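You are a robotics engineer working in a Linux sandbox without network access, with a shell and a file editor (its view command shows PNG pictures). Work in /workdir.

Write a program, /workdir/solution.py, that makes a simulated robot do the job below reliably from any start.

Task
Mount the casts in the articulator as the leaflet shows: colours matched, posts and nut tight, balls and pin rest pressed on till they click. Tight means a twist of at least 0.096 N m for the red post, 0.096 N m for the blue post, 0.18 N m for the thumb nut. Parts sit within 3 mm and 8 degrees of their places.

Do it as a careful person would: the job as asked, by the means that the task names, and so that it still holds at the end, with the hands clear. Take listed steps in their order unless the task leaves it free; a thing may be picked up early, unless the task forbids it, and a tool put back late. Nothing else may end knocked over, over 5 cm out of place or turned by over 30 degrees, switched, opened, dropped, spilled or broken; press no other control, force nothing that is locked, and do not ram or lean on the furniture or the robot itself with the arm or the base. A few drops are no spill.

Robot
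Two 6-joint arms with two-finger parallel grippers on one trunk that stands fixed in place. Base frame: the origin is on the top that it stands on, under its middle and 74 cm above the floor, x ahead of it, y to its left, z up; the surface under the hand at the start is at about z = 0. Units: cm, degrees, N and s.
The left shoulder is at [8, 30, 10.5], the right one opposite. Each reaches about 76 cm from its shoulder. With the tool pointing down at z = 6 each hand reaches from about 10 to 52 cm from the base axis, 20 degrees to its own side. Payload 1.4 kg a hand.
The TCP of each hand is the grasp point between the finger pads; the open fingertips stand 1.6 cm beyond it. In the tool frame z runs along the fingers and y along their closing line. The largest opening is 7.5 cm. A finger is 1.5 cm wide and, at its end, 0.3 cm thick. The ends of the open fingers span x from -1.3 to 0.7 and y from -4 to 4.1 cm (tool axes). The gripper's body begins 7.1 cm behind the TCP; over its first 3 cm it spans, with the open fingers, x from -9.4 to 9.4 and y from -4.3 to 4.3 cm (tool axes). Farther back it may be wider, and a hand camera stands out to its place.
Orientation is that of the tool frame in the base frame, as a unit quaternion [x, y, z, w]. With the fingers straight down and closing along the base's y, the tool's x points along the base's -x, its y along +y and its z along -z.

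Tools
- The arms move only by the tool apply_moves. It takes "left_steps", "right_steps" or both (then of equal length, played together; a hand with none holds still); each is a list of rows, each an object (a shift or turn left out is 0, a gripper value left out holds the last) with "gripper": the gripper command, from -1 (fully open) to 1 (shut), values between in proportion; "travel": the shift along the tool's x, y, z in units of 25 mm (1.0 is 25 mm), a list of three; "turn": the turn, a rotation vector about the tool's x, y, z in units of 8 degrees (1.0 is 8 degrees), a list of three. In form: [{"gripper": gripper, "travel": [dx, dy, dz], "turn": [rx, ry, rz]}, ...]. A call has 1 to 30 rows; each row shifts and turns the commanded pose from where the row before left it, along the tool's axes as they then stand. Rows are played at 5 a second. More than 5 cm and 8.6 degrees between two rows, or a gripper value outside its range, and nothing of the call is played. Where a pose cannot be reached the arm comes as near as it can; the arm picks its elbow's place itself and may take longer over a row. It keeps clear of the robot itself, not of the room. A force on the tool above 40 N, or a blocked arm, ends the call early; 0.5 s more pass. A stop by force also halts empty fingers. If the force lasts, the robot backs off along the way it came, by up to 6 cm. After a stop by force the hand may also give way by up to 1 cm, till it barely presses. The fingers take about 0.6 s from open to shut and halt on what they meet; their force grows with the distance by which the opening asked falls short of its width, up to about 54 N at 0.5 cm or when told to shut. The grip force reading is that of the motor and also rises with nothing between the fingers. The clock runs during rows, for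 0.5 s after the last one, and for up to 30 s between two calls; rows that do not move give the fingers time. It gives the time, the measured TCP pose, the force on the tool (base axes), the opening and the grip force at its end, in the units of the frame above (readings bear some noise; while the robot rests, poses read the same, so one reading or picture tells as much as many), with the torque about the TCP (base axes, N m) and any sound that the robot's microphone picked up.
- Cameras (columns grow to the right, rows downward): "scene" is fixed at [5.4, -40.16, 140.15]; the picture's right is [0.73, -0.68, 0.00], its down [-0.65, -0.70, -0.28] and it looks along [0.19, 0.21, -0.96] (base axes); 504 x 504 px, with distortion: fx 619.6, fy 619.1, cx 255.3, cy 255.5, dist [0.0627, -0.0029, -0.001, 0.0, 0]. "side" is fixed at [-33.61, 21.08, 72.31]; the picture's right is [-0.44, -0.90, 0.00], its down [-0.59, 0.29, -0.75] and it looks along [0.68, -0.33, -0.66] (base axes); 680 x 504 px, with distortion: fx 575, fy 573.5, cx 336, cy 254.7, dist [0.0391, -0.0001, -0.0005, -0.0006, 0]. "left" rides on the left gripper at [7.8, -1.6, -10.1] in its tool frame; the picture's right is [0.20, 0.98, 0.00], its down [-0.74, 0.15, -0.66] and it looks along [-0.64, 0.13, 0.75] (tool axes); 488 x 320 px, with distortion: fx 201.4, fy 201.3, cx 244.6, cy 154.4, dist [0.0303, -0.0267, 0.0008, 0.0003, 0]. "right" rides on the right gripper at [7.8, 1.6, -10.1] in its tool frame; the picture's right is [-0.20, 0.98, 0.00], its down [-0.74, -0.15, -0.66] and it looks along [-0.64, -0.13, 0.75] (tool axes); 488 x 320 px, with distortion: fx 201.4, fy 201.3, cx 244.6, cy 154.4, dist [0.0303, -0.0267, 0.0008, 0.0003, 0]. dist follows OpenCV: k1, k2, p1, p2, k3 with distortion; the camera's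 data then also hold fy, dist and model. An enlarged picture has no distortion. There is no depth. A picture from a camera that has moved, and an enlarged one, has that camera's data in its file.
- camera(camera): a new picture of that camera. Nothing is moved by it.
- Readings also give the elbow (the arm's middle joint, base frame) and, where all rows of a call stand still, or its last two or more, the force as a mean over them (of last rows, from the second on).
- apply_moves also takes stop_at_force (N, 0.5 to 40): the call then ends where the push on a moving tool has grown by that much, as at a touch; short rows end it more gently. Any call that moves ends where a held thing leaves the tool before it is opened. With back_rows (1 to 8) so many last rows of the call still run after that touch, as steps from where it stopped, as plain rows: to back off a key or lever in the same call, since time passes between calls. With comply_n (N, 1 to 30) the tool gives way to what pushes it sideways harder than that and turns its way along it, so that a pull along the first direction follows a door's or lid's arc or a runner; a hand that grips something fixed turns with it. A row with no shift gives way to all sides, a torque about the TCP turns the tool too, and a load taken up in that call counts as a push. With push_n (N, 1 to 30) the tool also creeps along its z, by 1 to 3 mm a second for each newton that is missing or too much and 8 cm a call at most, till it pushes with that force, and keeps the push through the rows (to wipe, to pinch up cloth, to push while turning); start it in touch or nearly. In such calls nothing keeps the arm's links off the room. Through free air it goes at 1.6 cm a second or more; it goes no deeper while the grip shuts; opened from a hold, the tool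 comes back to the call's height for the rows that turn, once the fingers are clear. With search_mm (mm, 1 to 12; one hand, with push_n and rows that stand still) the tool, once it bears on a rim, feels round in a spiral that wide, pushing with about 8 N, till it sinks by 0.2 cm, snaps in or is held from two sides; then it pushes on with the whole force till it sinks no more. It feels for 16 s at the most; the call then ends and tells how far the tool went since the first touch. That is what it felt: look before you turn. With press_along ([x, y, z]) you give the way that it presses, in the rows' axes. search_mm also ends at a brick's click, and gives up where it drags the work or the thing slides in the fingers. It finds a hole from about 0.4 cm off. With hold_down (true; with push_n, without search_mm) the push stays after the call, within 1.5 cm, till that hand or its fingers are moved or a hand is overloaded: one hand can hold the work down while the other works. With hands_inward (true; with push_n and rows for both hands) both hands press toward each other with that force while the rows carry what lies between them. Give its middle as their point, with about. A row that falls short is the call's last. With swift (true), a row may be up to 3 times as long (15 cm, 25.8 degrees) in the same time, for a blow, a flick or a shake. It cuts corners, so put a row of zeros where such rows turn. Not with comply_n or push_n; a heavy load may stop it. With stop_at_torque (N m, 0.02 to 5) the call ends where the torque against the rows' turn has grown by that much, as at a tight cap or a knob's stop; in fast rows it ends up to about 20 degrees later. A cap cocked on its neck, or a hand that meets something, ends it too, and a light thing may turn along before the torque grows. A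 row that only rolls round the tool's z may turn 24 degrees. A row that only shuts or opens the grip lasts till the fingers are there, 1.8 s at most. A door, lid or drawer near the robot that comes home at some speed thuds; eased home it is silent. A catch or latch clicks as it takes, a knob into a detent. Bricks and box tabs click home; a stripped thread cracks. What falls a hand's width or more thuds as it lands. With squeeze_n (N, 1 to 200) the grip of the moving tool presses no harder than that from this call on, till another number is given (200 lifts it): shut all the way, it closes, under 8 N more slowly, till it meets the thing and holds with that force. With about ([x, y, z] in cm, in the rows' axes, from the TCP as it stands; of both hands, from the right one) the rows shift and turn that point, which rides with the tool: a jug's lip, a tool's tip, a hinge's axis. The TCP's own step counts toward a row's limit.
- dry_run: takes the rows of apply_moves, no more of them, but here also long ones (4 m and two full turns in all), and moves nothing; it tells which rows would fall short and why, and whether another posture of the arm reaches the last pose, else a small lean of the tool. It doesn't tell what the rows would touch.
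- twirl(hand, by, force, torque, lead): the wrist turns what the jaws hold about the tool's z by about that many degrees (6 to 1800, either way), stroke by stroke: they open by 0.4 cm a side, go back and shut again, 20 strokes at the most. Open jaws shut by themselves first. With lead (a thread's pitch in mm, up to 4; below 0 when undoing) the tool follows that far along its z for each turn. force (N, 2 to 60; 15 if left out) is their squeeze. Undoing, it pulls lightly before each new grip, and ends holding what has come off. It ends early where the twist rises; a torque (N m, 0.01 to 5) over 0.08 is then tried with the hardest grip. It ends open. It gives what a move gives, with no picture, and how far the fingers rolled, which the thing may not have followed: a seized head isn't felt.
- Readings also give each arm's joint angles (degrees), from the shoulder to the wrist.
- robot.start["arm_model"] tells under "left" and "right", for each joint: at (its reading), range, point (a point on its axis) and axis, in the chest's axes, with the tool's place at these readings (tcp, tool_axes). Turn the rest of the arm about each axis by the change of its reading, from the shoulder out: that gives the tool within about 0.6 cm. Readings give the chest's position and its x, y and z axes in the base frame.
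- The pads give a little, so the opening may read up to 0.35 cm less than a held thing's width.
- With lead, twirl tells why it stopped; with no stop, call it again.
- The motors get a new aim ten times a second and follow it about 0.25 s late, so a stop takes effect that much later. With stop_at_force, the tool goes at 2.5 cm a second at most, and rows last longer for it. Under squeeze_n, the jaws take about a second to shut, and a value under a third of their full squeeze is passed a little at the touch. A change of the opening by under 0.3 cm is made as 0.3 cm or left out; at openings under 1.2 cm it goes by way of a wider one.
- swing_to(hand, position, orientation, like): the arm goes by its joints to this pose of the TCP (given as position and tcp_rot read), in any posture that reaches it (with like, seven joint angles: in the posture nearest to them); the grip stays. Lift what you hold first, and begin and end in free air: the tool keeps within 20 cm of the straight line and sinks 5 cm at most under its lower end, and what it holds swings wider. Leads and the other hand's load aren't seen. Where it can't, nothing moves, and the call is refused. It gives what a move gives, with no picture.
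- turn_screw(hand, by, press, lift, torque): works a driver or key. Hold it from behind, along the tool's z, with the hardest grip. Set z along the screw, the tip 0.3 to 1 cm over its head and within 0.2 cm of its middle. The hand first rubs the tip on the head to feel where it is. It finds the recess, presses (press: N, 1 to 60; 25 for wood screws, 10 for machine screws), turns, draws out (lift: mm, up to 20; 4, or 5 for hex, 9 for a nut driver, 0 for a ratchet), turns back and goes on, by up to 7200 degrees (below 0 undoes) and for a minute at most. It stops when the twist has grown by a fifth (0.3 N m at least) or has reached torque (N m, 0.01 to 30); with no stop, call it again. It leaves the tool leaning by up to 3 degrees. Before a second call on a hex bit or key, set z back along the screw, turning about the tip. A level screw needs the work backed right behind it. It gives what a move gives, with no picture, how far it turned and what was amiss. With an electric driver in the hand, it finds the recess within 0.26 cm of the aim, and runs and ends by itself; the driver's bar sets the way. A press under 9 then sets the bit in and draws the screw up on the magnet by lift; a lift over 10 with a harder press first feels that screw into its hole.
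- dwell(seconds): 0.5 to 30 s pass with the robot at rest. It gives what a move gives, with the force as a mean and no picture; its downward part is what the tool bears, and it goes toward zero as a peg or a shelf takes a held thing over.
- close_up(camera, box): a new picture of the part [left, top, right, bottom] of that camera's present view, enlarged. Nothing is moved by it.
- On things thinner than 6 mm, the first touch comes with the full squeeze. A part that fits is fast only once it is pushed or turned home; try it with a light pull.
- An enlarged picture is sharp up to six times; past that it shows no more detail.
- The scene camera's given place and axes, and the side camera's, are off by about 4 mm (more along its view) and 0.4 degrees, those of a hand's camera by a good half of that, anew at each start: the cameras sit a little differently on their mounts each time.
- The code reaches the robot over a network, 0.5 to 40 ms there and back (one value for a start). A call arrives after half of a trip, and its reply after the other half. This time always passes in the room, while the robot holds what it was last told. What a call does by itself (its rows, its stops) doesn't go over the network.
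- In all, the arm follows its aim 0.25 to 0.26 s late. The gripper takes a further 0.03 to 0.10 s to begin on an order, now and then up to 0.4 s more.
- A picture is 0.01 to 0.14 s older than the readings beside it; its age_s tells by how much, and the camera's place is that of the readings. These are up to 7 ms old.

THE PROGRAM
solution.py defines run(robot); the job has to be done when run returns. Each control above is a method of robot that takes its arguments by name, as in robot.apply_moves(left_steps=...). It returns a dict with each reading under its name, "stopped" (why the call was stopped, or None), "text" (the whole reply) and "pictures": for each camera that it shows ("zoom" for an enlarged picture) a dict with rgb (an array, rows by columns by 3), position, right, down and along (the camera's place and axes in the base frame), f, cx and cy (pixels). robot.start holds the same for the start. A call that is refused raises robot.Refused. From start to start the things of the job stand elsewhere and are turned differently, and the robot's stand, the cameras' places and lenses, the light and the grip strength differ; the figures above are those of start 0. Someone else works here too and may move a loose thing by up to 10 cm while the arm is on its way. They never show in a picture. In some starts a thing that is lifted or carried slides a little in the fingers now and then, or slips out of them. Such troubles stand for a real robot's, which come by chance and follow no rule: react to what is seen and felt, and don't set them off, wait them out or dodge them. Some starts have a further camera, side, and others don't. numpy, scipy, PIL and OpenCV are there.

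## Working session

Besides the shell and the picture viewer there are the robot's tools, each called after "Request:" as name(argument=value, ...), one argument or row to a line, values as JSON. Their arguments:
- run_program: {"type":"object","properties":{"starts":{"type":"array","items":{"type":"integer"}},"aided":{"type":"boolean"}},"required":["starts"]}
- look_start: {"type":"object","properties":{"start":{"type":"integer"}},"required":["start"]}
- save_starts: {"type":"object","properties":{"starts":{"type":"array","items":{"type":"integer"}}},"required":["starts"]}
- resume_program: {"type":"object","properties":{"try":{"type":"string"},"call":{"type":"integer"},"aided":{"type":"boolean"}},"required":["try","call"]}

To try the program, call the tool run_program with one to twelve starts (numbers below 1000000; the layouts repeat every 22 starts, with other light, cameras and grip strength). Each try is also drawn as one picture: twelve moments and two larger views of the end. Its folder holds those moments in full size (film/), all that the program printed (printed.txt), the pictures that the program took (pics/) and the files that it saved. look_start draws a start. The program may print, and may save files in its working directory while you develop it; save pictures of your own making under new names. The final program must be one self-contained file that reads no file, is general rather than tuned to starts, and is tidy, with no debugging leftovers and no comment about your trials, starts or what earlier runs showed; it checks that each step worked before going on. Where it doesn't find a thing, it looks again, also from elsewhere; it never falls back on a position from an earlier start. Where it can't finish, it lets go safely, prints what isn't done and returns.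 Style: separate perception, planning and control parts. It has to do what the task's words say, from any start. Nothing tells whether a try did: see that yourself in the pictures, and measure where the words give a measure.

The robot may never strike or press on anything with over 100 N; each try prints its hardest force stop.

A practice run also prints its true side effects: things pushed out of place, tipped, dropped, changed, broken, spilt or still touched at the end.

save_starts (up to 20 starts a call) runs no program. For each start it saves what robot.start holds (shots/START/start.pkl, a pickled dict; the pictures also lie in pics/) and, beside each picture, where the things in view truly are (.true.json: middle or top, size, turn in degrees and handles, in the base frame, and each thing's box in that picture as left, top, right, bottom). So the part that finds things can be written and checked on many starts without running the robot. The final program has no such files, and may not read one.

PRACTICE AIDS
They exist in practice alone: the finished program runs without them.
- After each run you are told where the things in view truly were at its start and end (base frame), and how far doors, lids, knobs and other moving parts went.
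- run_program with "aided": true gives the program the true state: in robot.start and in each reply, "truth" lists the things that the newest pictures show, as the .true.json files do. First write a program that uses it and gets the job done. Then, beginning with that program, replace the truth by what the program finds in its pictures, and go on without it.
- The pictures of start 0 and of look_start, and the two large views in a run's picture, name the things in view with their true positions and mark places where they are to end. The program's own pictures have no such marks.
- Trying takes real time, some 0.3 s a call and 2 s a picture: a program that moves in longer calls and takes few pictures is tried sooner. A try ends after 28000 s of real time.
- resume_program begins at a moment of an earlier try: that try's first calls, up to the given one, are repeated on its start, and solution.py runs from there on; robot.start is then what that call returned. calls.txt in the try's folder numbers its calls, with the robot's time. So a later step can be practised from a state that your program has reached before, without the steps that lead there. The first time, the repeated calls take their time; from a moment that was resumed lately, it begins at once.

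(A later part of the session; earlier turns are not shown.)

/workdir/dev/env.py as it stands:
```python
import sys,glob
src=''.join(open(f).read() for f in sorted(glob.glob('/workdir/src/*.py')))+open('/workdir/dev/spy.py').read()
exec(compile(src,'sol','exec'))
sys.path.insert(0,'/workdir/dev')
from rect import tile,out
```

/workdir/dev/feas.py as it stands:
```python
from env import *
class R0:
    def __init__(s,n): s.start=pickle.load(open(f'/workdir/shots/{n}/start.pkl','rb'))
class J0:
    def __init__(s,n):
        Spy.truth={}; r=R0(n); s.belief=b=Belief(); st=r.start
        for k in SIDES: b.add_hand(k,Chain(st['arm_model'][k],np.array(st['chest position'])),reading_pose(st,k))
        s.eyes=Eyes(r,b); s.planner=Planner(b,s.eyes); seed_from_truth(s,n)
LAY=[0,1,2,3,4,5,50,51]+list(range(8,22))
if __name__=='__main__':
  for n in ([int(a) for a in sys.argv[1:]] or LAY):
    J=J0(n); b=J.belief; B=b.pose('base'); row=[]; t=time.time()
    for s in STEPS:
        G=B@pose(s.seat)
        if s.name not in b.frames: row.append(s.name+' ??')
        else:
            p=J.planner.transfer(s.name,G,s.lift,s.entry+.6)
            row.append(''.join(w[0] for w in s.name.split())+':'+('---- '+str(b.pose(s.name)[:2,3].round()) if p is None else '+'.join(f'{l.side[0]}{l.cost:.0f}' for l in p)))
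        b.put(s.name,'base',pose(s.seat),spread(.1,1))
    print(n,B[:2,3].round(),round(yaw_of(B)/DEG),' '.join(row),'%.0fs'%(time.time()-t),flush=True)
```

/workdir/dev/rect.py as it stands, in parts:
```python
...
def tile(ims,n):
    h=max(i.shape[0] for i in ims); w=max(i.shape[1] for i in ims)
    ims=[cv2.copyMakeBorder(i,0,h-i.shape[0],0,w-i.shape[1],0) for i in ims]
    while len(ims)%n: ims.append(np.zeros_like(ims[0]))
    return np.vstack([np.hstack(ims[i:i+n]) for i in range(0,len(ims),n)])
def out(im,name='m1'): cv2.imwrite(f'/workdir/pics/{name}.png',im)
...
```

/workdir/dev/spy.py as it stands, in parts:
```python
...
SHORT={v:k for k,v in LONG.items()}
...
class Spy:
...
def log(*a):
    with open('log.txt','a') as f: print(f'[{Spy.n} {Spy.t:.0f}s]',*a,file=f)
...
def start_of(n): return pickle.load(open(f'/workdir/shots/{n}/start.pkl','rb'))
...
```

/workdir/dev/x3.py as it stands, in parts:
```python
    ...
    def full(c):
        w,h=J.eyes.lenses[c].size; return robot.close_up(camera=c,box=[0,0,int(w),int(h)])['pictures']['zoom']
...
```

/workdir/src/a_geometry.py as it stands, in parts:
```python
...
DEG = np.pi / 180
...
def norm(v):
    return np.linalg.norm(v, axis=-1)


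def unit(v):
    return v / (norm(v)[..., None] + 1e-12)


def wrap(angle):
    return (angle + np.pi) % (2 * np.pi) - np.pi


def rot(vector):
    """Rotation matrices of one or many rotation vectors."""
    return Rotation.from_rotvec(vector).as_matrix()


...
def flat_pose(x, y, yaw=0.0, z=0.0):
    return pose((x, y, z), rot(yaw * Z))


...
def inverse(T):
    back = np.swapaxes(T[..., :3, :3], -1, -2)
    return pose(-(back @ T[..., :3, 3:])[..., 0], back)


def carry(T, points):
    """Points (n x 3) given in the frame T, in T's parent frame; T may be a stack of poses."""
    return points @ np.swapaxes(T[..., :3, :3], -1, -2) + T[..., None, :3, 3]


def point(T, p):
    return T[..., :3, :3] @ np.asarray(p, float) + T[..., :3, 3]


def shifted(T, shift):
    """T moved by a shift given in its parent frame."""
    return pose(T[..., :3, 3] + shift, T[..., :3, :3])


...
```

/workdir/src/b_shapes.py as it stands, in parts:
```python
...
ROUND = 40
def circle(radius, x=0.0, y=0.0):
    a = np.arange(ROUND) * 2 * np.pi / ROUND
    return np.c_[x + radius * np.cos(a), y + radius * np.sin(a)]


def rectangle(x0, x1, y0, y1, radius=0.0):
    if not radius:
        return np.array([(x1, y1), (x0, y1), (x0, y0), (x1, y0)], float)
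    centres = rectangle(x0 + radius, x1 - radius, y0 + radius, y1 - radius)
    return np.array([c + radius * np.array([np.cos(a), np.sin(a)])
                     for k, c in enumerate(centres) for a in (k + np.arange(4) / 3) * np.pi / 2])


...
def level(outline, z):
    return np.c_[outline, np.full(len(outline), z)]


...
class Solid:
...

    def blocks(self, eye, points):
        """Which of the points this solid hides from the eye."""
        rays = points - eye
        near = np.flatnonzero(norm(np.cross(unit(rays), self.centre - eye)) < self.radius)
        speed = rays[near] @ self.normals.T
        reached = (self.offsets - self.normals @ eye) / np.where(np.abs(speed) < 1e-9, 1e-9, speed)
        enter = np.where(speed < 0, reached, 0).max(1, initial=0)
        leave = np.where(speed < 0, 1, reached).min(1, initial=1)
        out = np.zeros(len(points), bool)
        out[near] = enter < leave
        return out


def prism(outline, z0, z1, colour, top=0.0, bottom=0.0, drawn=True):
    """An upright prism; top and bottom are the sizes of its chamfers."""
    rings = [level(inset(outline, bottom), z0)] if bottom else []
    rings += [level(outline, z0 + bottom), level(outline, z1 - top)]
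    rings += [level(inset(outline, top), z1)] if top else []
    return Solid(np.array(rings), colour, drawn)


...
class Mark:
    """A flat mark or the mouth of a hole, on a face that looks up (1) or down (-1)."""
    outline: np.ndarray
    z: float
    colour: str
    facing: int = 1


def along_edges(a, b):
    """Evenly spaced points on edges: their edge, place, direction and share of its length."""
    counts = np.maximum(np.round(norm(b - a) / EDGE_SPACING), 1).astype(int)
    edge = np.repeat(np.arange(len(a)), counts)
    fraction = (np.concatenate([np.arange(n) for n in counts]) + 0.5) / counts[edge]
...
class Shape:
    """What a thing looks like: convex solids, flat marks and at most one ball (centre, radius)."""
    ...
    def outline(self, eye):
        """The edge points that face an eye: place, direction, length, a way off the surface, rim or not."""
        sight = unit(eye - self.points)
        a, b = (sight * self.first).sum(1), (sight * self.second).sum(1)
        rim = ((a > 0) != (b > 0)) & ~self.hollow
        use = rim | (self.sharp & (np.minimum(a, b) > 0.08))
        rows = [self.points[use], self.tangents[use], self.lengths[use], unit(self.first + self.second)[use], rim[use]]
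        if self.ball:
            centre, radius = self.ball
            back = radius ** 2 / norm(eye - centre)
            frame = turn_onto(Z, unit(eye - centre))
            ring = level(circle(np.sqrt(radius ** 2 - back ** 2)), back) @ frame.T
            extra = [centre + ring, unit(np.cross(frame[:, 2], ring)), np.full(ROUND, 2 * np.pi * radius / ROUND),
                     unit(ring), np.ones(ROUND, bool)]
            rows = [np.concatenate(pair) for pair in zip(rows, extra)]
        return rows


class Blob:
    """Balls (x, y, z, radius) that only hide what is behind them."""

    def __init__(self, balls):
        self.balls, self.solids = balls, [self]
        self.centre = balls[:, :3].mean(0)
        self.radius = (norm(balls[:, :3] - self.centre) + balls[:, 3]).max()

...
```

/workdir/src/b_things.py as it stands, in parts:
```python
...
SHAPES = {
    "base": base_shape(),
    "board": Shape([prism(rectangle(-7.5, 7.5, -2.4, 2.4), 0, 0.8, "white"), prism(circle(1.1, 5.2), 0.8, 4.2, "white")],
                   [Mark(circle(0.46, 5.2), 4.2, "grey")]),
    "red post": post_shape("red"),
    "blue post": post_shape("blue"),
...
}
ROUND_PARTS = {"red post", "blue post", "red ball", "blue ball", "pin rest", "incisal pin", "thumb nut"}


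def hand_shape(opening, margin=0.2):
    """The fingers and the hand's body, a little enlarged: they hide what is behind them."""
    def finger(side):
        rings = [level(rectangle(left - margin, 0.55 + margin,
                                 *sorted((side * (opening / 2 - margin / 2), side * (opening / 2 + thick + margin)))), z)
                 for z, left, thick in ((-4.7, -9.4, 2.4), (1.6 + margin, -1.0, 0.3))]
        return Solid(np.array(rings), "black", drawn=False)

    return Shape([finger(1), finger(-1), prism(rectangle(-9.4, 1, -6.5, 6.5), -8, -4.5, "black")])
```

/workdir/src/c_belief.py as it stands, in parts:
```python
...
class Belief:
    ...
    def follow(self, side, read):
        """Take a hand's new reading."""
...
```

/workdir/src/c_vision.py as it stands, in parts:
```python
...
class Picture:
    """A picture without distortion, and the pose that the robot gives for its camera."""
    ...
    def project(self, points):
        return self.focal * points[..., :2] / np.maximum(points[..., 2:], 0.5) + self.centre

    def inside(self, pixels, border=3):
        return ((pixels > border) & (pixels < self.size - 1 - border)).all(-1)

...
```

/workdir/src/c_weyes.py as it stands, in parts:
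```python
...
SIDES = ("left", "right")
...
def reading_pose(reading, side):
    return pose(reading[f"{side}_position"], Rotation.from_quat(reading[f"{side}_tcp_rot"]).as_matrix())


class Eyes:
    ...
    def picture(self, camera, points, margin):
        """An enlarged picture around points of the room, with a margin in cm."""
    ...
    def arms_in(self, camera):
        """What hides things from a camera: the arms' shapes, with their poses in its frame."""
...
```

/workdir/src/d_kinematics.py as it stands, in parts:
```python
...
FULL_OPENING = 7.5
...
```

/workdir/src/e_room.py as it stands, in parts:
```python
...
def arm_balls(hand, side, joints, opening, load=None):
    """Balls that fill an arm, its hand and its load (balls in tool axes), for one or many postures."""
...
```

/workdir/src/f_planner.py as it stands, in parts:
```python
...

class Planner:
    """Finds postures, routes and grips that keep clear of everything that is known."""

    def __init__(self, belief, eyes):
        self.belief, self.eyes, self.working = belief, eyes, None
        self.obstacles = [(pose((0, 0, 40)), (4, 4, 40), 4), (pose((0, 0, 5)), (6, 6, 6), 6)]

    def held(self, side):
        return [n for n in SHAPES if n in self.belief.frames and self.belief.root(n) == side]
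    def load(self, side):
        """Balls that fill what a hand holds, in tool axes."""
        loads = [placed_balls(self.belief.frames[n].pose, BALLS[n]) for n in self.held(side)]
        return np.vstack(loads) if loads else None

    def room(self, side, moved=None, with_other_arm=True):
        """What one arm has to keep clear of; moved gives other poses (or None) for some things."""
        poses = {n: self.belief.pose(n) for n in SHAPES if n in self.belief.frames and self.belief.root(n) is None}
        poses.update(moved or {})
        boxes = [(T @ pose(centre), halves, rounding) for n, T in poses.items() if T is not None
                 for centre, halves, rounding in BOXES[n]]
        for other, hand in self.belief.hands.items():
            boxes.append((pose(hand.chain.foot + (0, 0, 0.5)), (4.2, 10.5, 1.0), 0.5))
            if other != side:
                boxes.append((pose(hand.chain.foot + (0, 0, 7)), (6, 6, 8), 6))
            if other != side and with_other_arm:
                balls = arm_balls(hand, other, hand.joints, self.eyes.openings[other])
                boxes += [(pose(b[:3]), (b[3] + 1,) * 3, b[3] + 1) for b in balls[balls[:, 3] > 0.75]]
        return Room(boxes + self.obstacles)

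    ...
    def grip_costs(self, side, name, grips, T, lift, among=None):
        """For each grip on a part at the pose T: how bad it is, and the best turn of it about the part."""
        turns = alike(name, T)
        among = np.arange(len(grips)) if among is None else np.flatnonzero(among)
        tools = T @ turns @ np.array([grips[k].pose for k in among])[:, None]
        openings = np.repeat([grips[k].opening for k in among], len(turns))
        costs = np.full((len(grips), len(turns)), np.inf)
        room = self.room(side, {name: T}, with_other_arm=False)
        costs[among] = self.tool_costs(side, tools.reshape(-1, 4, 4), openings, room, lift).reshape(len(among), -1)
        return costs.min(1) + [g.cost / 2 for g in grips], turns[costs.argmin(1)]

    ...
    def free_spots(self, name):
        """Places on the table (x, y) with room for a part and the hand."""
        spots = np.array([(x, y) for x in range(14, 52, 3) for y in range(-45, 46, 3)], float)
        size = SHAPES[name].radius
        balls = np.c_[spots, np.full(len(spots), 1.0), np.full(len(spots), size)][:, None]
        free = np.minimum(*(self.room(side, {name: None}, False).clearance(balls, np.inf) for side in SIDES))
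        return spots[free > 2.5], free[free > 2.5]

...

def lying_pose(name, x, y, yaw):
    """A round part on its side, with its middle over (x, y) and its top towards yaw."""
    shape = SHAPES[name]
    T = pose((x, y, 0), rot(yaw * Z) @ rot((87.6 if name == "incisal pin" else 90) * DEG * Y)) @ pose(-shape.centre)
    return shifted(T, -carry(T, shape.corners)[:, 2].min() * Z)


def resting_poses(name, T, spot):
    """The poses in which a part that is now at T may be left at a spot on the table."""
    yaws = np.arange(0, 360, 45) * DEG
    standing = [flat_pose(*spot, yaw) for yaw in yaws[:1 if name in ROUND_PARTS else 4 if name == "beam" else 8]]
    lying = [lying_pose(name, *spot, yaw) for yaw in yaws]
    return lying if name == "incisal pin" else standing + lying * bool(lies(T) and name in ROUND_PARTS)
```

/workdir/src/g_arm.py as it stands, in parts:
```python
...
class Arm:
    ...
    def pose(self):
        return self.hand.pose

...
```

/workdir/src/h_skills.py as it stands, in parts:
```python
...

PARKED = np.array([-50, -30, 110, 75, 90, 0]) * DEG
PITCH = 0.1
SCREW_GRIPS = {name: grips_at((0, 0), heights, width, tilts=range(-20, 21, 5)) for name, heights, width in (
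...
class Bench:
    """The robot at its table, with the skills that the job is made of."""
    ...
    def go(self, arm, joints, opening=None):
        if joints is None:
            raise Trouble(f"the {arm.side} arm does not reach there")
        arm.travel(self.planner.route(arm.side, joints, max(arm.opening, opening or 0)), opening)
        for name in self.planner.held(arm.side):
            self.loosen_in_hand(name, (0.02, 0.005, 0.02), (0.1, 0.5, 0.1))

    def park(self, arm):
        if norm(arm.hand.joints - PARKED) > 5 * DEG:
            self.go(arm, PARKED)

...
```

```bash
cd /workdir
python3 - <<'E'
p='src/f_planner.py'; s=open(p).read()
s=s.replace('''        self.obstacles = [(pose((0, 0, 40)), (4, 4, 40), 4), (pose((0, 0, 5)), (6, 6, 6), 6)]
''','''        self.obstacles = [(pose((0, 0, 40)), (4, 4, 40), 4), (pose((0, 0, 5)), (6, 6, 6), 6)]
        self.parking = {side: tucked(np.clip(hand.joints[0], -50 * DEG, -15 * DEG)) for side, hand in belief.hands.items()}
''')
s=s.replace('''def room(self, side, moved=None, with_other_arm=True):
        """What one arm has to keep clear of; moved gives other poses (or None) for some things."""''','''def room(self, side, moved=None, parked=False):
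        """What one arm has to keep clear of, now or once the other is parked; moved gives other poses for some things."""''')
s=s.replace('''            if other != side and with_other_arm:
                balls = arm_balls(hand, other, hand.joints, self.eyes.openings[other])
                boxes += [(pose(b[:3]), (b[3] + 1,) * 3, b[3] + 1) for b in balls[balls[:, 3] > 0.75]]''','''                balls = arm_balls(hand, other, self.parking[other] if parked else hand.joints, FULL_OPENING)
                boxes += [(pose(b[:3]), (b[3] + 4,) * 3, b[3] + 4) for b in balls[balls[:, 3] > 0.75][::2]]''')
s=s.replace('with_other_arm=False','parked=True').replace('{name: None}, False)','{name: None}, True)')
s=s.replace('''class Planner:''','''def tucked(bearing):
    """The posture of an arm that is folded up over its foot."""
    return np.r_[bearing, np.array([-22, 106, 75, 90, 0]) * DEG]


class Planner:''')
open(p,'w').write(s)
p='src/h_skills.py'; s=open(p).read()
s=s.replace('PARKED = np.array([-50, -30, 110, 75, 90, 0]) * DEG\n','').replace('''        if norm(arm.hand.joints - PARKED) > 5 * DEG:
            self.go(arm, PARKED)''','''        if norm(arm.hand.joints - self.planner.parking[arm.side]) > 5 * DEG:
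            self.go(arm, self.planner.parking[arm.side])''')
open(p,'w').write(s)
E
cat > dev/fake.py <<'E'
from env import *
FAKES=[0,1,4,5,12,15,20]
def undist(p):
    K=np.array([[p['f'],0,p['cx']-.5],[0,p.get('fy',p['f']),p['cy']-.5],[0,0,1]]); K2=K.copy(); K2[1,1]=K2[0,0]
    return dict(p,rgb=cv2.undistort(p['rgb'],K,np.array(p.get('dist',[0]*5),float),None,K2))
def crop(p,box,size):
    """emulated close_up of the pinhole picture p, whose f is `scale` times the lens's"""
    k=size[0]/(box[2]-box[0]); s=p.get('scale',1); q=k/s
    M=np.array([[q,0,(0.5*q-.5)-box[0]*k],[0,q,(0.5*q-.5)-box[1]*k]])
    src=p['rgb'] if q>.7 else cv2.GaussianBlur(p['rgb'],(0,0),.4/q)
    return dict(p,rgb=cv2.warpAffine(src,M,tuple(size),flags=cv2.INTER_LINEAR),f=p['f']*q,cx=p['cx']*q-box[0]*k,cy=p['cy']*q-box[1]*k)
class Fake:
    def __init__(s,n):
        s.D=D=pickle.load(open(f'/workdir/runs/028_start{n}/data.pkl','rb')); s.start=D['start']; s.n=n; s.shots=0
        o=D['over']; big=np.zeros((3024,3024,3),np.uint8); f=o['f']*6; cx,cy=o['cx']*6,o['cy']*6
        for t in D.pop('tiles').values():
            k=f/t['f']; M=np.array([[k,0,cx-.5-k*(t['cx']-.5)],[0,k,cy-.5-k*(t['cy']-.5)]])
            assert np.allclose(t['along'],o['along'],atol=2e-3)
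            x0,y0=max(int(M[0,2])-6,0),max(int(M[1,2])-6,0); M[:,2]-=(x0,y0); v=big[y0:y0+530,x0:x0+530]
            w=cv2.warpAffine(t['rgb'],M,v.shape[1::-1],borderMode=cv2.BORDER_REPLICATE); m=cv2.warpAffine(np.ones((504,504),np.uint8),M,v.shape[1::-1],flags=cv2.INTER_NEAREST)>0
            m|=v.sum(2)==0; v[m]=w[m]
        s.views={'scene':dict(o,rgb=big,f=f,cx=cx,cy=cy,scale=6)}
    def close_up(s,camera,box):
        s.shots+=1; return {'pictures':{'zoom':crop(s.views[camera],box,s.start['pictures'][camera]['rgb'].shape[1::-1])}}
    def bench(s,reading=None):
        J=Bench(s); r=reading or s.D['parked']
        for k in SIDES: J.belief.follow(k,reading_pose(r,k))
        Spy.truth={}
        for f in glob.glob(f'/workdir/shots/{s.n}/pics/*.true.json'):
            for t in json.load(open(f))['things']: Spy.truth.setdefault(SHORT.get(t['name'],t['name']),t)
        Spy.truth.update(s.D['truth']); return J
E
cat > dev/t11.py <<'E'
from fake import *
ims=[]
for n in (1,5,15):
    r=Fake(n); J=r.bench(); t=Spy.truth
    print(n,[(k,t[k]['centre'],t[k]['size'],t[k]['yaw']) for k in t if k not in SHAPES])
    if 'leaflet' not in t: continue
    L=flat_pose(*t['leaflet']['centre'][:2],t['leaflet']['yaw']*DEG)
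    P=np.array([(x,y,z) for x in(-21,21) for y,z in((-9.65,0),(9.65,0),(0,26.5),(4,26.5),(9.65,26.5))])
    pic=J.eyes.picture('scene',carry(L,P),3); im=np.ascontiguousarray(pic.rgb[:,:,::-1].astype(np.uint8))
    for k,p in enumerate(pic.project(carry(inverse(pic.read_pose)@L,P))): cv2.circle(im,tuple(int(v) for v in p),2,(0,0,255),-1); cv2.putText(im,str(k%5),tuple(int(v) for v in p),0,.5,(255,0,255),1)
    ims.append(im)
for k in('wax box','putty base tub'):
    if k in t: ims.append(J.eyes.picture('scene',np.array([t[k]['centre']]),12).rgb[:,:,::-1].astype(np.uint8))
out(tile(ims,3))
E
cd dev && python3 t11.py
```

```text
1 [('leaflet', [58.4, -11.0, 13.3], [42.0, 19.3, 26.5], -90.0)]
5 [('putty base tub', [18.4, -48.1, 3.8], [9.0, 9.0, 7.5], -125.0)]
15 [('putty base tub', [21.9, -37.5, 3.8], [9.0, 9.0, 7.5], -125.0)]
```

View /workdir/pics/m1.png

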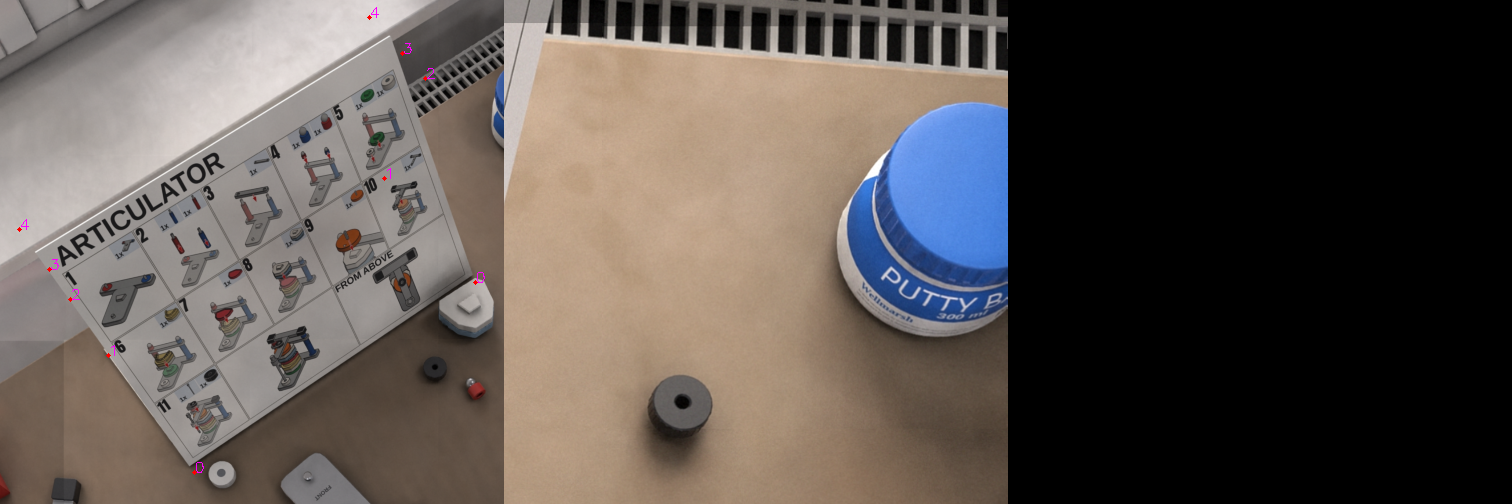

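```bash
cd /workdir && python3 - <<'E'
p='src/b_shapes.py'; s=open(p).read()
s=s.replace('''    def blocks(self, eye, points):
        """Which of the points this solid hides from the eye."""
        rays = points - eye
        near = np.flatnonzero(norm(np.cross(unit(rays), self.centre - eye)) < self.radius)
        speed = rays[near] @ self.normals.T
        reached = (self.offsets - self.normals @ eye) / np.where(np.abs(speed) < 1e-9, 1e-9, speed)
        enter = np.where(speed < 0, reached, 0).max(1, initial=0)
        leave = np.where(speed < 0, 1, reached).min(1, initial=1)
        out = np.zeros(len(points), bool)
        out[near] = enter < leave
        return out
''','''    def entry(self, eye, points):
        """At which share of its way each ray from the eye to a point enters this solid; inf where it doesn't."""
        rays = points - eye
        near = np.flatnonzero(norm(np.cross(unit(rays), self.centre - eye)) < self.radius)
        speed = rays[near] @ self.normals.T
        reached = (self.offsets - self.normals @ eye) / np.where(np.abs(speed) < 1e-9, 1e-9, speed)
        enter = np.where(speed < 0, reached, 0).max(1, initial=0)
        leave = np.where(speed < 0, 1, reached).min(1, initial=1)
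        out = np.full(len(points), np.inf)
        out[near] = np.where(enter < leave, enter, np.inf)
        return out

    def blocks(self, eye, points):
        return np.isfinite(self.entry(eye, points))
''')
s=s.replace('''    facing: int = 1
''','''    facing: int = 1

    def covers(self, points):
        along, towards = np.roll(self.outline, -1, 0) - self.outline, points[:, None, :2] - self.outline
        left = along[:, 0] * towards[..., 1] - along[:, 1] * towards[..., 0]
        return (left > 0).all(1) & (np.abs(points[:, 2] - self.z) < 0.1)
''')
s=s.replace('''            rows = [np.concatenate(pair) for pair in zip(rows, extra)]
        return rows
''','''            rows = [np.concatenate(pair) for pair in zip(rows, extra)]
        return rows

    def colours_seen(self, eye, points):
        """For rays from the eye to points: at which share of their way they meet the shape, and its colour there."""
        entries = np.array([solid.entry(eye, points) for solid in self.solids])
        shares, colours = entries.min(0), np.array([s.colour for s in self.solids], object)[entries.argmin(0)]
        for mark in self.marks:
            colours[mark.covers(eye + shares.clip(0, 1)[:, None] * (points - eye))] = mark.colour
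        return shares, colours
''')
open(p,'w').write(s)
p='src/b_things.py'; s=open(p).read()
s=s.replace('''}
ROUND_PARTS''','''    "leaflet": Shape([prism(rectangle(-21, 21, 0, 30.3), -0.4, 0, "paper")]),
    "wax box": Shape([prism(rectangle(-9, 9, -4.5, 4.5), 0, 4, "red")], [Mark(rectangle(-8.9, 8.9, -3.6, -0.6), 4, "white")]),
    "putty tub": Shape([prism(circle(4.5), 0, 1.3, "white"), prism(circle(4.5), 1.3, 5.8, "blue", 0.4),
                        prism(circle(4.1), 5.8, 7.5, "blue")]),
}
SCENERY = ("leaflet", "wax box", "putty tub")
IN_BOARD = {"red post": pose((-5.2, 0, 0.8)), "blue post": pose((0, 0, 0.8)), "incisal pin": pose((5.2, 0, 1.2))}
ROUND_PARTS''').replace('"incisal pin", "thumb nut"}','"incisal pin", "thumb nut", "putty tub"}')
s=s.replace('''def hand_shape''','''def lying_pose(name, x, y, yaw):
    """A round part on its side, with its middle over (x, y) and its top towards yaw."""
    shape = SHAPES[name]
    T = pose((x, y, 0), rot(yaw * Z) @ rot((87.6 if name == "incisal pin" else 90) * DEG * Y)) @ pose(-shape.centre)
    return shifted(T, -carry(T, shape.corners)[:, 2].min() * Z)


def stances(name):
    """The ways in which a thing may rest on the table, with its middle over the origin."""
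    upright = pose(rotation=rot(60 * DEG * X * (name == "leaflet")))
    upright = shifted(upright, -point(upright, SHAPES[name].centre) * (1, 1, 0))
    lying = lying_pose(name, 0, 0, 0)
    return [lying] if name == "incisal pin" else [lying, upright] if name[-4:] in ("ball", "post") else [upright]


def hand_shape''')
open(p,'w').write(s)
p='src/f_planner.py'; s=open(p).read()
a=s.index('def lying_pose'); b=s.index('def resting_poses'); open(p,'w').write(s[:a]+s[b:])
E
cat > src/c_xfinder.py <<'E'


# ======================================================================================
# Perception: finding things on the table
# ======================================================================================

# Logarithms of red over green, of blue over green and of brightness, each against the table's: means, deviations.
COLOURS = {
    "table": ((0, 0, 0), (0.05, 0.06, 0.25)),
    "white": ((-0.2, 0.2, 0.65), (0.06, 0.07, 0.25)),
    "paper": ((-0.2, 0.2, 0.45), (0.06, 0.07, 0.35)),
    "grey": ((-0.2, 0.22, 0.25), (0.06, 0.07, 0.3)),
    "black": ((-0.2, 0.22, -0.7), (0.08, 0.09, 0.35)),
    "slate": ((-0.4, 0.35, 0.2), (0.1, 0.1, 0.3)),
    "red": ((0.9, 0.2, -0.2), (0.3, 0.15, 0.35)),
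    "pink": ((0.8, 0.3, 0.0), (0.25, 0.15, 0.35)),
    "orange": ((0.45, -0.7, 0.0), (0.15, 0.25, 0.3)),
    "yellow": ((-0.1, -0.35, 0.3), (0.07, 0.15, 0.3)),
    "green": ((-1.0, -0.25, -0.2), (0.25, 0.15, 0.35)),
    "blue": ((-0.8, 0.75, -0.1), (0.25, 0.2, 0.35)),
}
WORKSPACE = np.array([(-12.0, -66.0), (92.0, 70.0)])
GLANCES = np.vstack([Z, unit(level(circle(0.55)[::5], 1))])


def shades(rgb):
    logs = np.log(rgb + 6)
    return np.stack([logs[..., 0] - logs[..., 1], logs[..., 2] - logs[..., 1], logs.mean(-1)], -1)


def table_shade(shade):
    """The commonest brown among these shades."""
    brown = shade[(np.abs(shade[:, 0] - 0.22) < 0.2) & (np.abs(shade[:, 1] + 0.24) < 0.2) & (shade[:, 0] - shade[:, 1] > 0.22)]
    brown = brown if len(brown) > 50 else shade
    middle = np.median(brown, 0)
    for width in (0.12, 0.07):
        middle = np.average(brown, 0, np.exp(-(norm((brown - middle) * (1, 1, 0.15)) / width) ** 2) + 1e-9)
    return middle


@dataclass
class Probes:
    """Points in and around a thing that show the same colour from most directions above it."""
    points: np.ndarray
    colours: np.ndarray
    weights: np.ndarray
    size: float


def make_probes(parts):
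    """Probes for shapes at poses (shape, pose) that stand together on the table."""
    corners = np.vstack([carry(T, shape.corners) for shape, T in parts])
    size = norm(corners[:, :2]).max()
    random, border = np.random.default_rng(0), 0.9 + 0.1 * size
    inner = np.vstack([carry(T, random.dirichlet(np.full(len(s.corners), 2 / len(s.corners)), 150) @ s.corners)
                       for shape, T in parts for s in shape.solids]
                      + [carry(T, level(random.dirichlet(np.ones(len(m.outline)), 20) @ m.outline, m.z))
                         for shape, T in parts for m in shape.marks])
    around = inner + level(circle(border), 0)[random.integers(ROUND, size=len(inner))]
    points, seen = np.vstack([inner, around]), []
    for glance in np.vstack([GLANCES] * 2):
        eye = 150 * glance
        ends = points + np.r_[random.normal(0, 0.06 + 0.02 * size, 2), 0]
        ends = eye + (ends - eye) * eye[2] / (eye[2] - ends[:, 2:])
        shares, colours = zip(*(shape.colours_seen(point(inverse(T), eye), carry(inverse(T), ends)) for shape, T in parts))
        seen.append(np.where(np.isfinite(shares).any(0), np.array(colours)[np.argmin(shares, 0), np.arange(len(ends))], "table"))
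    chosen, colours, weights = [], [], []
    for k, colour in enumerate(COLOURS):
        steady = (np.array(seen) == colour).mean(0)
        fine = np.flatnonzero(steady > 0.8)
        picks = spread_evenly(points[fine], 28 if colour == "table" else 16, 0.12 + 0.04 * size)
        chosen += fine[picks].tolist()
        colours += [k] * len(picks)
        weights += [max(len(picks), 1) ** -0.6] * len(picks)
    return Probes(points[chosen], np.array(colours), np.array(weights) / sum(weights), size)


def spread_evenly(points, count, apart):
    """The indices of up to so many points that lie as far apart as can be."""
    picks, away = [], np.full(len(points), np.inf)
    while len(picks) < count and away.max(initial=0) > apart:
        picks.append(int(away.argmax()))
        away = np.minimum(away, norm(points - points[picks[-1]]))
    return picks


class View:
    """A picture as maps of how well each colour fits, with what is known to hide the table left blank."""
    BLANK = 0.4

    def __init__(self, picture, camera_pose_, hiding):
        self.picture, self.back = picture, inverse(camera_pose_)
        blank = np.zeros(picture.rgb.shape[:2], np.uint8)
        for shape, T in hiding:
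            cover(blank, picture, shape, T)
        shade = shades(cv2.GaussianBlur(picture.rgb, (0, 0), 0.6))
        self.shade = shade = shade - table_shade(shade[::3, ::3][blank[::3, ::3] == 0].reshape(-1, 3))
        likely = np.array([(1 + (((shade - mean) / deviation) ** 2).sum(-1) / 6) ** -4.5 / np.prod(deviation) ** 0.5
                           for mean, deviation in COLOURS.values()], np.float32)
        self.maps = np.where(blank, self.BLANK, likely / (0.7 * likely.max(0) + 0.3 * likely + 0.02))
        self.blank = blank > 0

    def fitness(self, points, colours):
        """How well these colours fit at points of the room."""
        seen = carry(self.back, points).astype(np.float32)
        pixels = self.picture.project(seen)
        columns, rows = np.moveaxis(np.round(pixels).clip(0, self.picture.size - 1).astype(int), -1, 0)
        return np.where(self.picture.inside(pixels, 0) & (seen[..., 2] > 2), self.maps[colours, rows, columns], self.BLANK)

    def score(self, probes, spots, yaw):
        """How well a thing fits at each spot (x, y) with this yaw."""
        return self.fitness(level(spots, 0)[:, None] + probes.points @ rot(yaw * Z).T, probes.colours) @ probes.weights

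    def suspects(self, probes, bounds, step, yaws):
        """Places within bounds where a thing fits, the best first: rows of score, x, y and yaw."""
        spots = np.stack(np.meshgrid(*(np.arange(low, high, step) for low, high in bounds.T)), -1).reshape(-1, 2)
        own = np.flatnonzero(probes.colours > 0)
        core = own[np.argsort(norm(probes.points[own, :2]))[:4]]
        middles = level(spots, 0)[:, None] + probes.points[core] * Z
        spots = spots[self.fitness(middles, probes.colours[core]).max(1) > self.BLANK - 0.02]
        ring = level(circle(probes.size + 2)[::4], 0)
        spots = spots[(self.fitness(level(spots, 0)[:, None] + ring, 0) > 0.6).sum(1) > 1]
        rows = np.vstack([np.c_[self.score(probes, spots, yaw), spots, np.full(len(spots), yaw)] for yaw in yaws])
        return rows[np.argsort(-rows[:, 0])[:20000]]


def cover(image, picture, shape, T):
    """Fill in where a shape at the pose T in the camera's frame shows in a picture."""
    if isinstance(shape, Blob):
        centres = carry(T, shape.balls[:, :3])
        for pixel, depth, radius in zip(picture.project(centres), centres[:, 2], shape.balls[:, 3]):
            if depth > 2 * radius:
                cv2.circle(image, pixel.astype(int).tolist(), int(picture.focal * radius / depth), 1, -1)
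        return
    for solid in shape.solids:
        corners = carry(T, solid.corners)
        if corners[:, 2].min() > 1:
            cv2.fillConvexPoly(image, cv2.convexHull(picture.project(corners).astype(np.int32)), 1)


def distinct(rows, count, apart, turned_by=np.inf):
    """The first few rows (score, x, y, yaw) that differ by a distance or a turn."""
    out = []
    while len(rows) and len(out) < count:
        out.append(rows[0])
        rows = rows[(norm(rows[:, 1:3] - rows[0, 1:3]) > apart) | (np.abs(wrap(rows[:, 3] - rows[0, 3])) > turned_by)]
    return out
E
cat > dev/t12.py <<'E'
from fake import *
# colour statistics on all start pictures
names=list(COLOURS); S={k:[] for k in names}; P={}; TB=[]
def parts_of(n,st): return [(SHAPES[n],st)]+([(SHAPES[k],st@T) for k,T in IN_BOARD.items()] if n=='board' else [])
t0=time.time()
for n in SHAPES:
    if n not in IN_BOARD: P[n]=make_probes(parts_of(n,stances(n)[0])); print(n,{names[k]:int((P[n].colours==k).sum()) for k in set(P[n].colours)})
print(time.time()-t0)
from feas import J0,LAY
SHORT['putty base tub']='putty tub'
sc={n:[] for n in P}
for L in LAY:
    J=J0(L); pic=Picture(undist(start_of(L)['pictures']['scene'])); v=View(pic,pic.read_pose,J.eyes.arms_in('scene'))
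    TB.append(shades(cv2.GaussianBlur(pic.rgb,(0,0),.6))[0,0]-v.shade[0,0])
    for n,p in P.items():
        t=Spy.truth.get(n)
        if t is None: continue
        yaw=t['yaw']*DEG; c=np.array(t['centre'][:2])+(rot(yaw*Z)[:2,1]*-1.9 if n=='leaflet' else 0)
        g=c+np.stack(np.meshgrid(*[np.arange(-2,2.01,.2)]*2),-1).reshape(-1,2); s=v.score(p,g,yaw); c=g[s.argmax()]
        px=np.round(pic.project(carry(v.back@flat_pose(*c,yaw),p.points))).astype(int); ok=pic.inside(px); px=px.clip(0,503); ok&=~v.blank[px[:,1],px[:,0]]
        if ok.mean()>.9:
            sc[n].append(s.max())
            if s.max()>.55:
                for k,x in zip(p.colours[ok],v.shade[px[ok,1],px[ok,0]]): S[names[k]].append(x)
print(np.array(TB).min(0),np.array(TB).max(0))
for k,x in S.items():
    if len(x): x=np.array(x); lo,m,hi=np.percentile(x,[10,50,90],0); print(k,len(x),(lo+2*m+hi)/4,(hi-lo)/2.56)
for n in sc: print(n,np.sort(sc[n])[:6],'%.2f'%np.median(sc[n] or [0]),len(sc[n]))
E
cd dev && python3 t12.py
```

```text
base {'table': 28, 'blue': 5, 'grey': 16, 'red': 4}
board {'table': 28, 'white': 16, 'grey': 16, 'red': 16, 'blue': 16}
beam {'table': 28, 'grey': 16, 'black': 4}
red ball {'table': 28, 'grey': 16, 'red': 16}
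blue ball {'table': 28, 'blue': 16, 'grey': 16}
green plate {'table': 15, 'white': 2, 'green': 16}
pin rest {'table': 28, 'white': 16, 'grey': 8}
lower cast {'table': 16, 'yellow': 16}
wax bite {'table': 13, 'pink': 16}
upper cast {'table': 11, 'white': 16}
orange plate {'table': 15, 'white': 3, 'grey': 16, 'orange': 16}
upper arm {'table': 28, 'grey': 16, 'black': 16}
thumb nut {'table': 28, 'black': 16}
leaflet {'table': 12, 'paper': 16}
wax box {'table': 3, 'white': 16, 'red': 16}
putty tub {'blue': 16}
0.3252990245819092
[ 0.09 -0.26  4.24] [ 0.2  -0.1   4.89]
table 5124 [-0.01  0.02 -0.18] [0.03 0.03 0.23]
white 893 [-0.14  0.15  0.57] [0.02 0.02 0.17]
grey 1966 [-0.09  0.15  0.19] [0.09 0.05 0.21]
black 604 [-0.11  0.15 -0.59] [0.04 0.05 0.28]
red 668 [ 0.48  0.1  -0.21] [0.21 0.04 0.21]
pink 272 [ 0.67  0.21 -0.11] [0.09 0.03 0.15]
orange 144 [ 0.37 -0.37 -0.08] [0.06 0.1  0.16]
yellow 288 [-0.04 -0.21  0.13] [0.01 0.05 0.22]
green 272 [-0.71 -0.25 -0.21] [0.16 0.06 0.14]
blue 718 [-0.41  0.52 -0.11] [0.16 0.13 0.25]
base [0.77 0.84 0.89 0.9  0.91 0.91] 0.96 19
board [0.76 0.76 0.79 0.8  0.8  0.8 ] 0.83 15
beam [0.86 0.9  0.93 0.93 0.94 0.95] 0.95 15
red ball [0.72 0.74 0.74 0.74 0.76 0.78] 0.83 22
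blue ball [0.66 0.68 0.69 0.7  0.71 0.71] 0.73 21
green plate [0.75 0.75 0.8  0.81 0.81 0.82] 0.86 17
pin rest [0.58 0.81 0.88 0.89 0.92 0.94] 0.95 18
lower cast [0.97 0.98 0.98 0.98 0.98 0.99] 0.99 18
wax bite [0.81 0.85 0.87 0.87 0.88 0.88] 0.92 17
upper cast [0.8  0.84 0.87 0.88 0.9  0.92] 0.97 19
orange plate [0.53 0.54 0.54 0.54 0.54 0.54] 0.55 21
upper arm [0.74 0.81 0.87 0.9  0.9  0.93] 0.94 13
thumb nut [0.92 0.93 0.94 0.94 0.94 0.96] 0.97 21
leaflet [] 0.00 0
wax box [] 0.00 0
putty tub [0.85 0.86 0.86] 0.86 3
```

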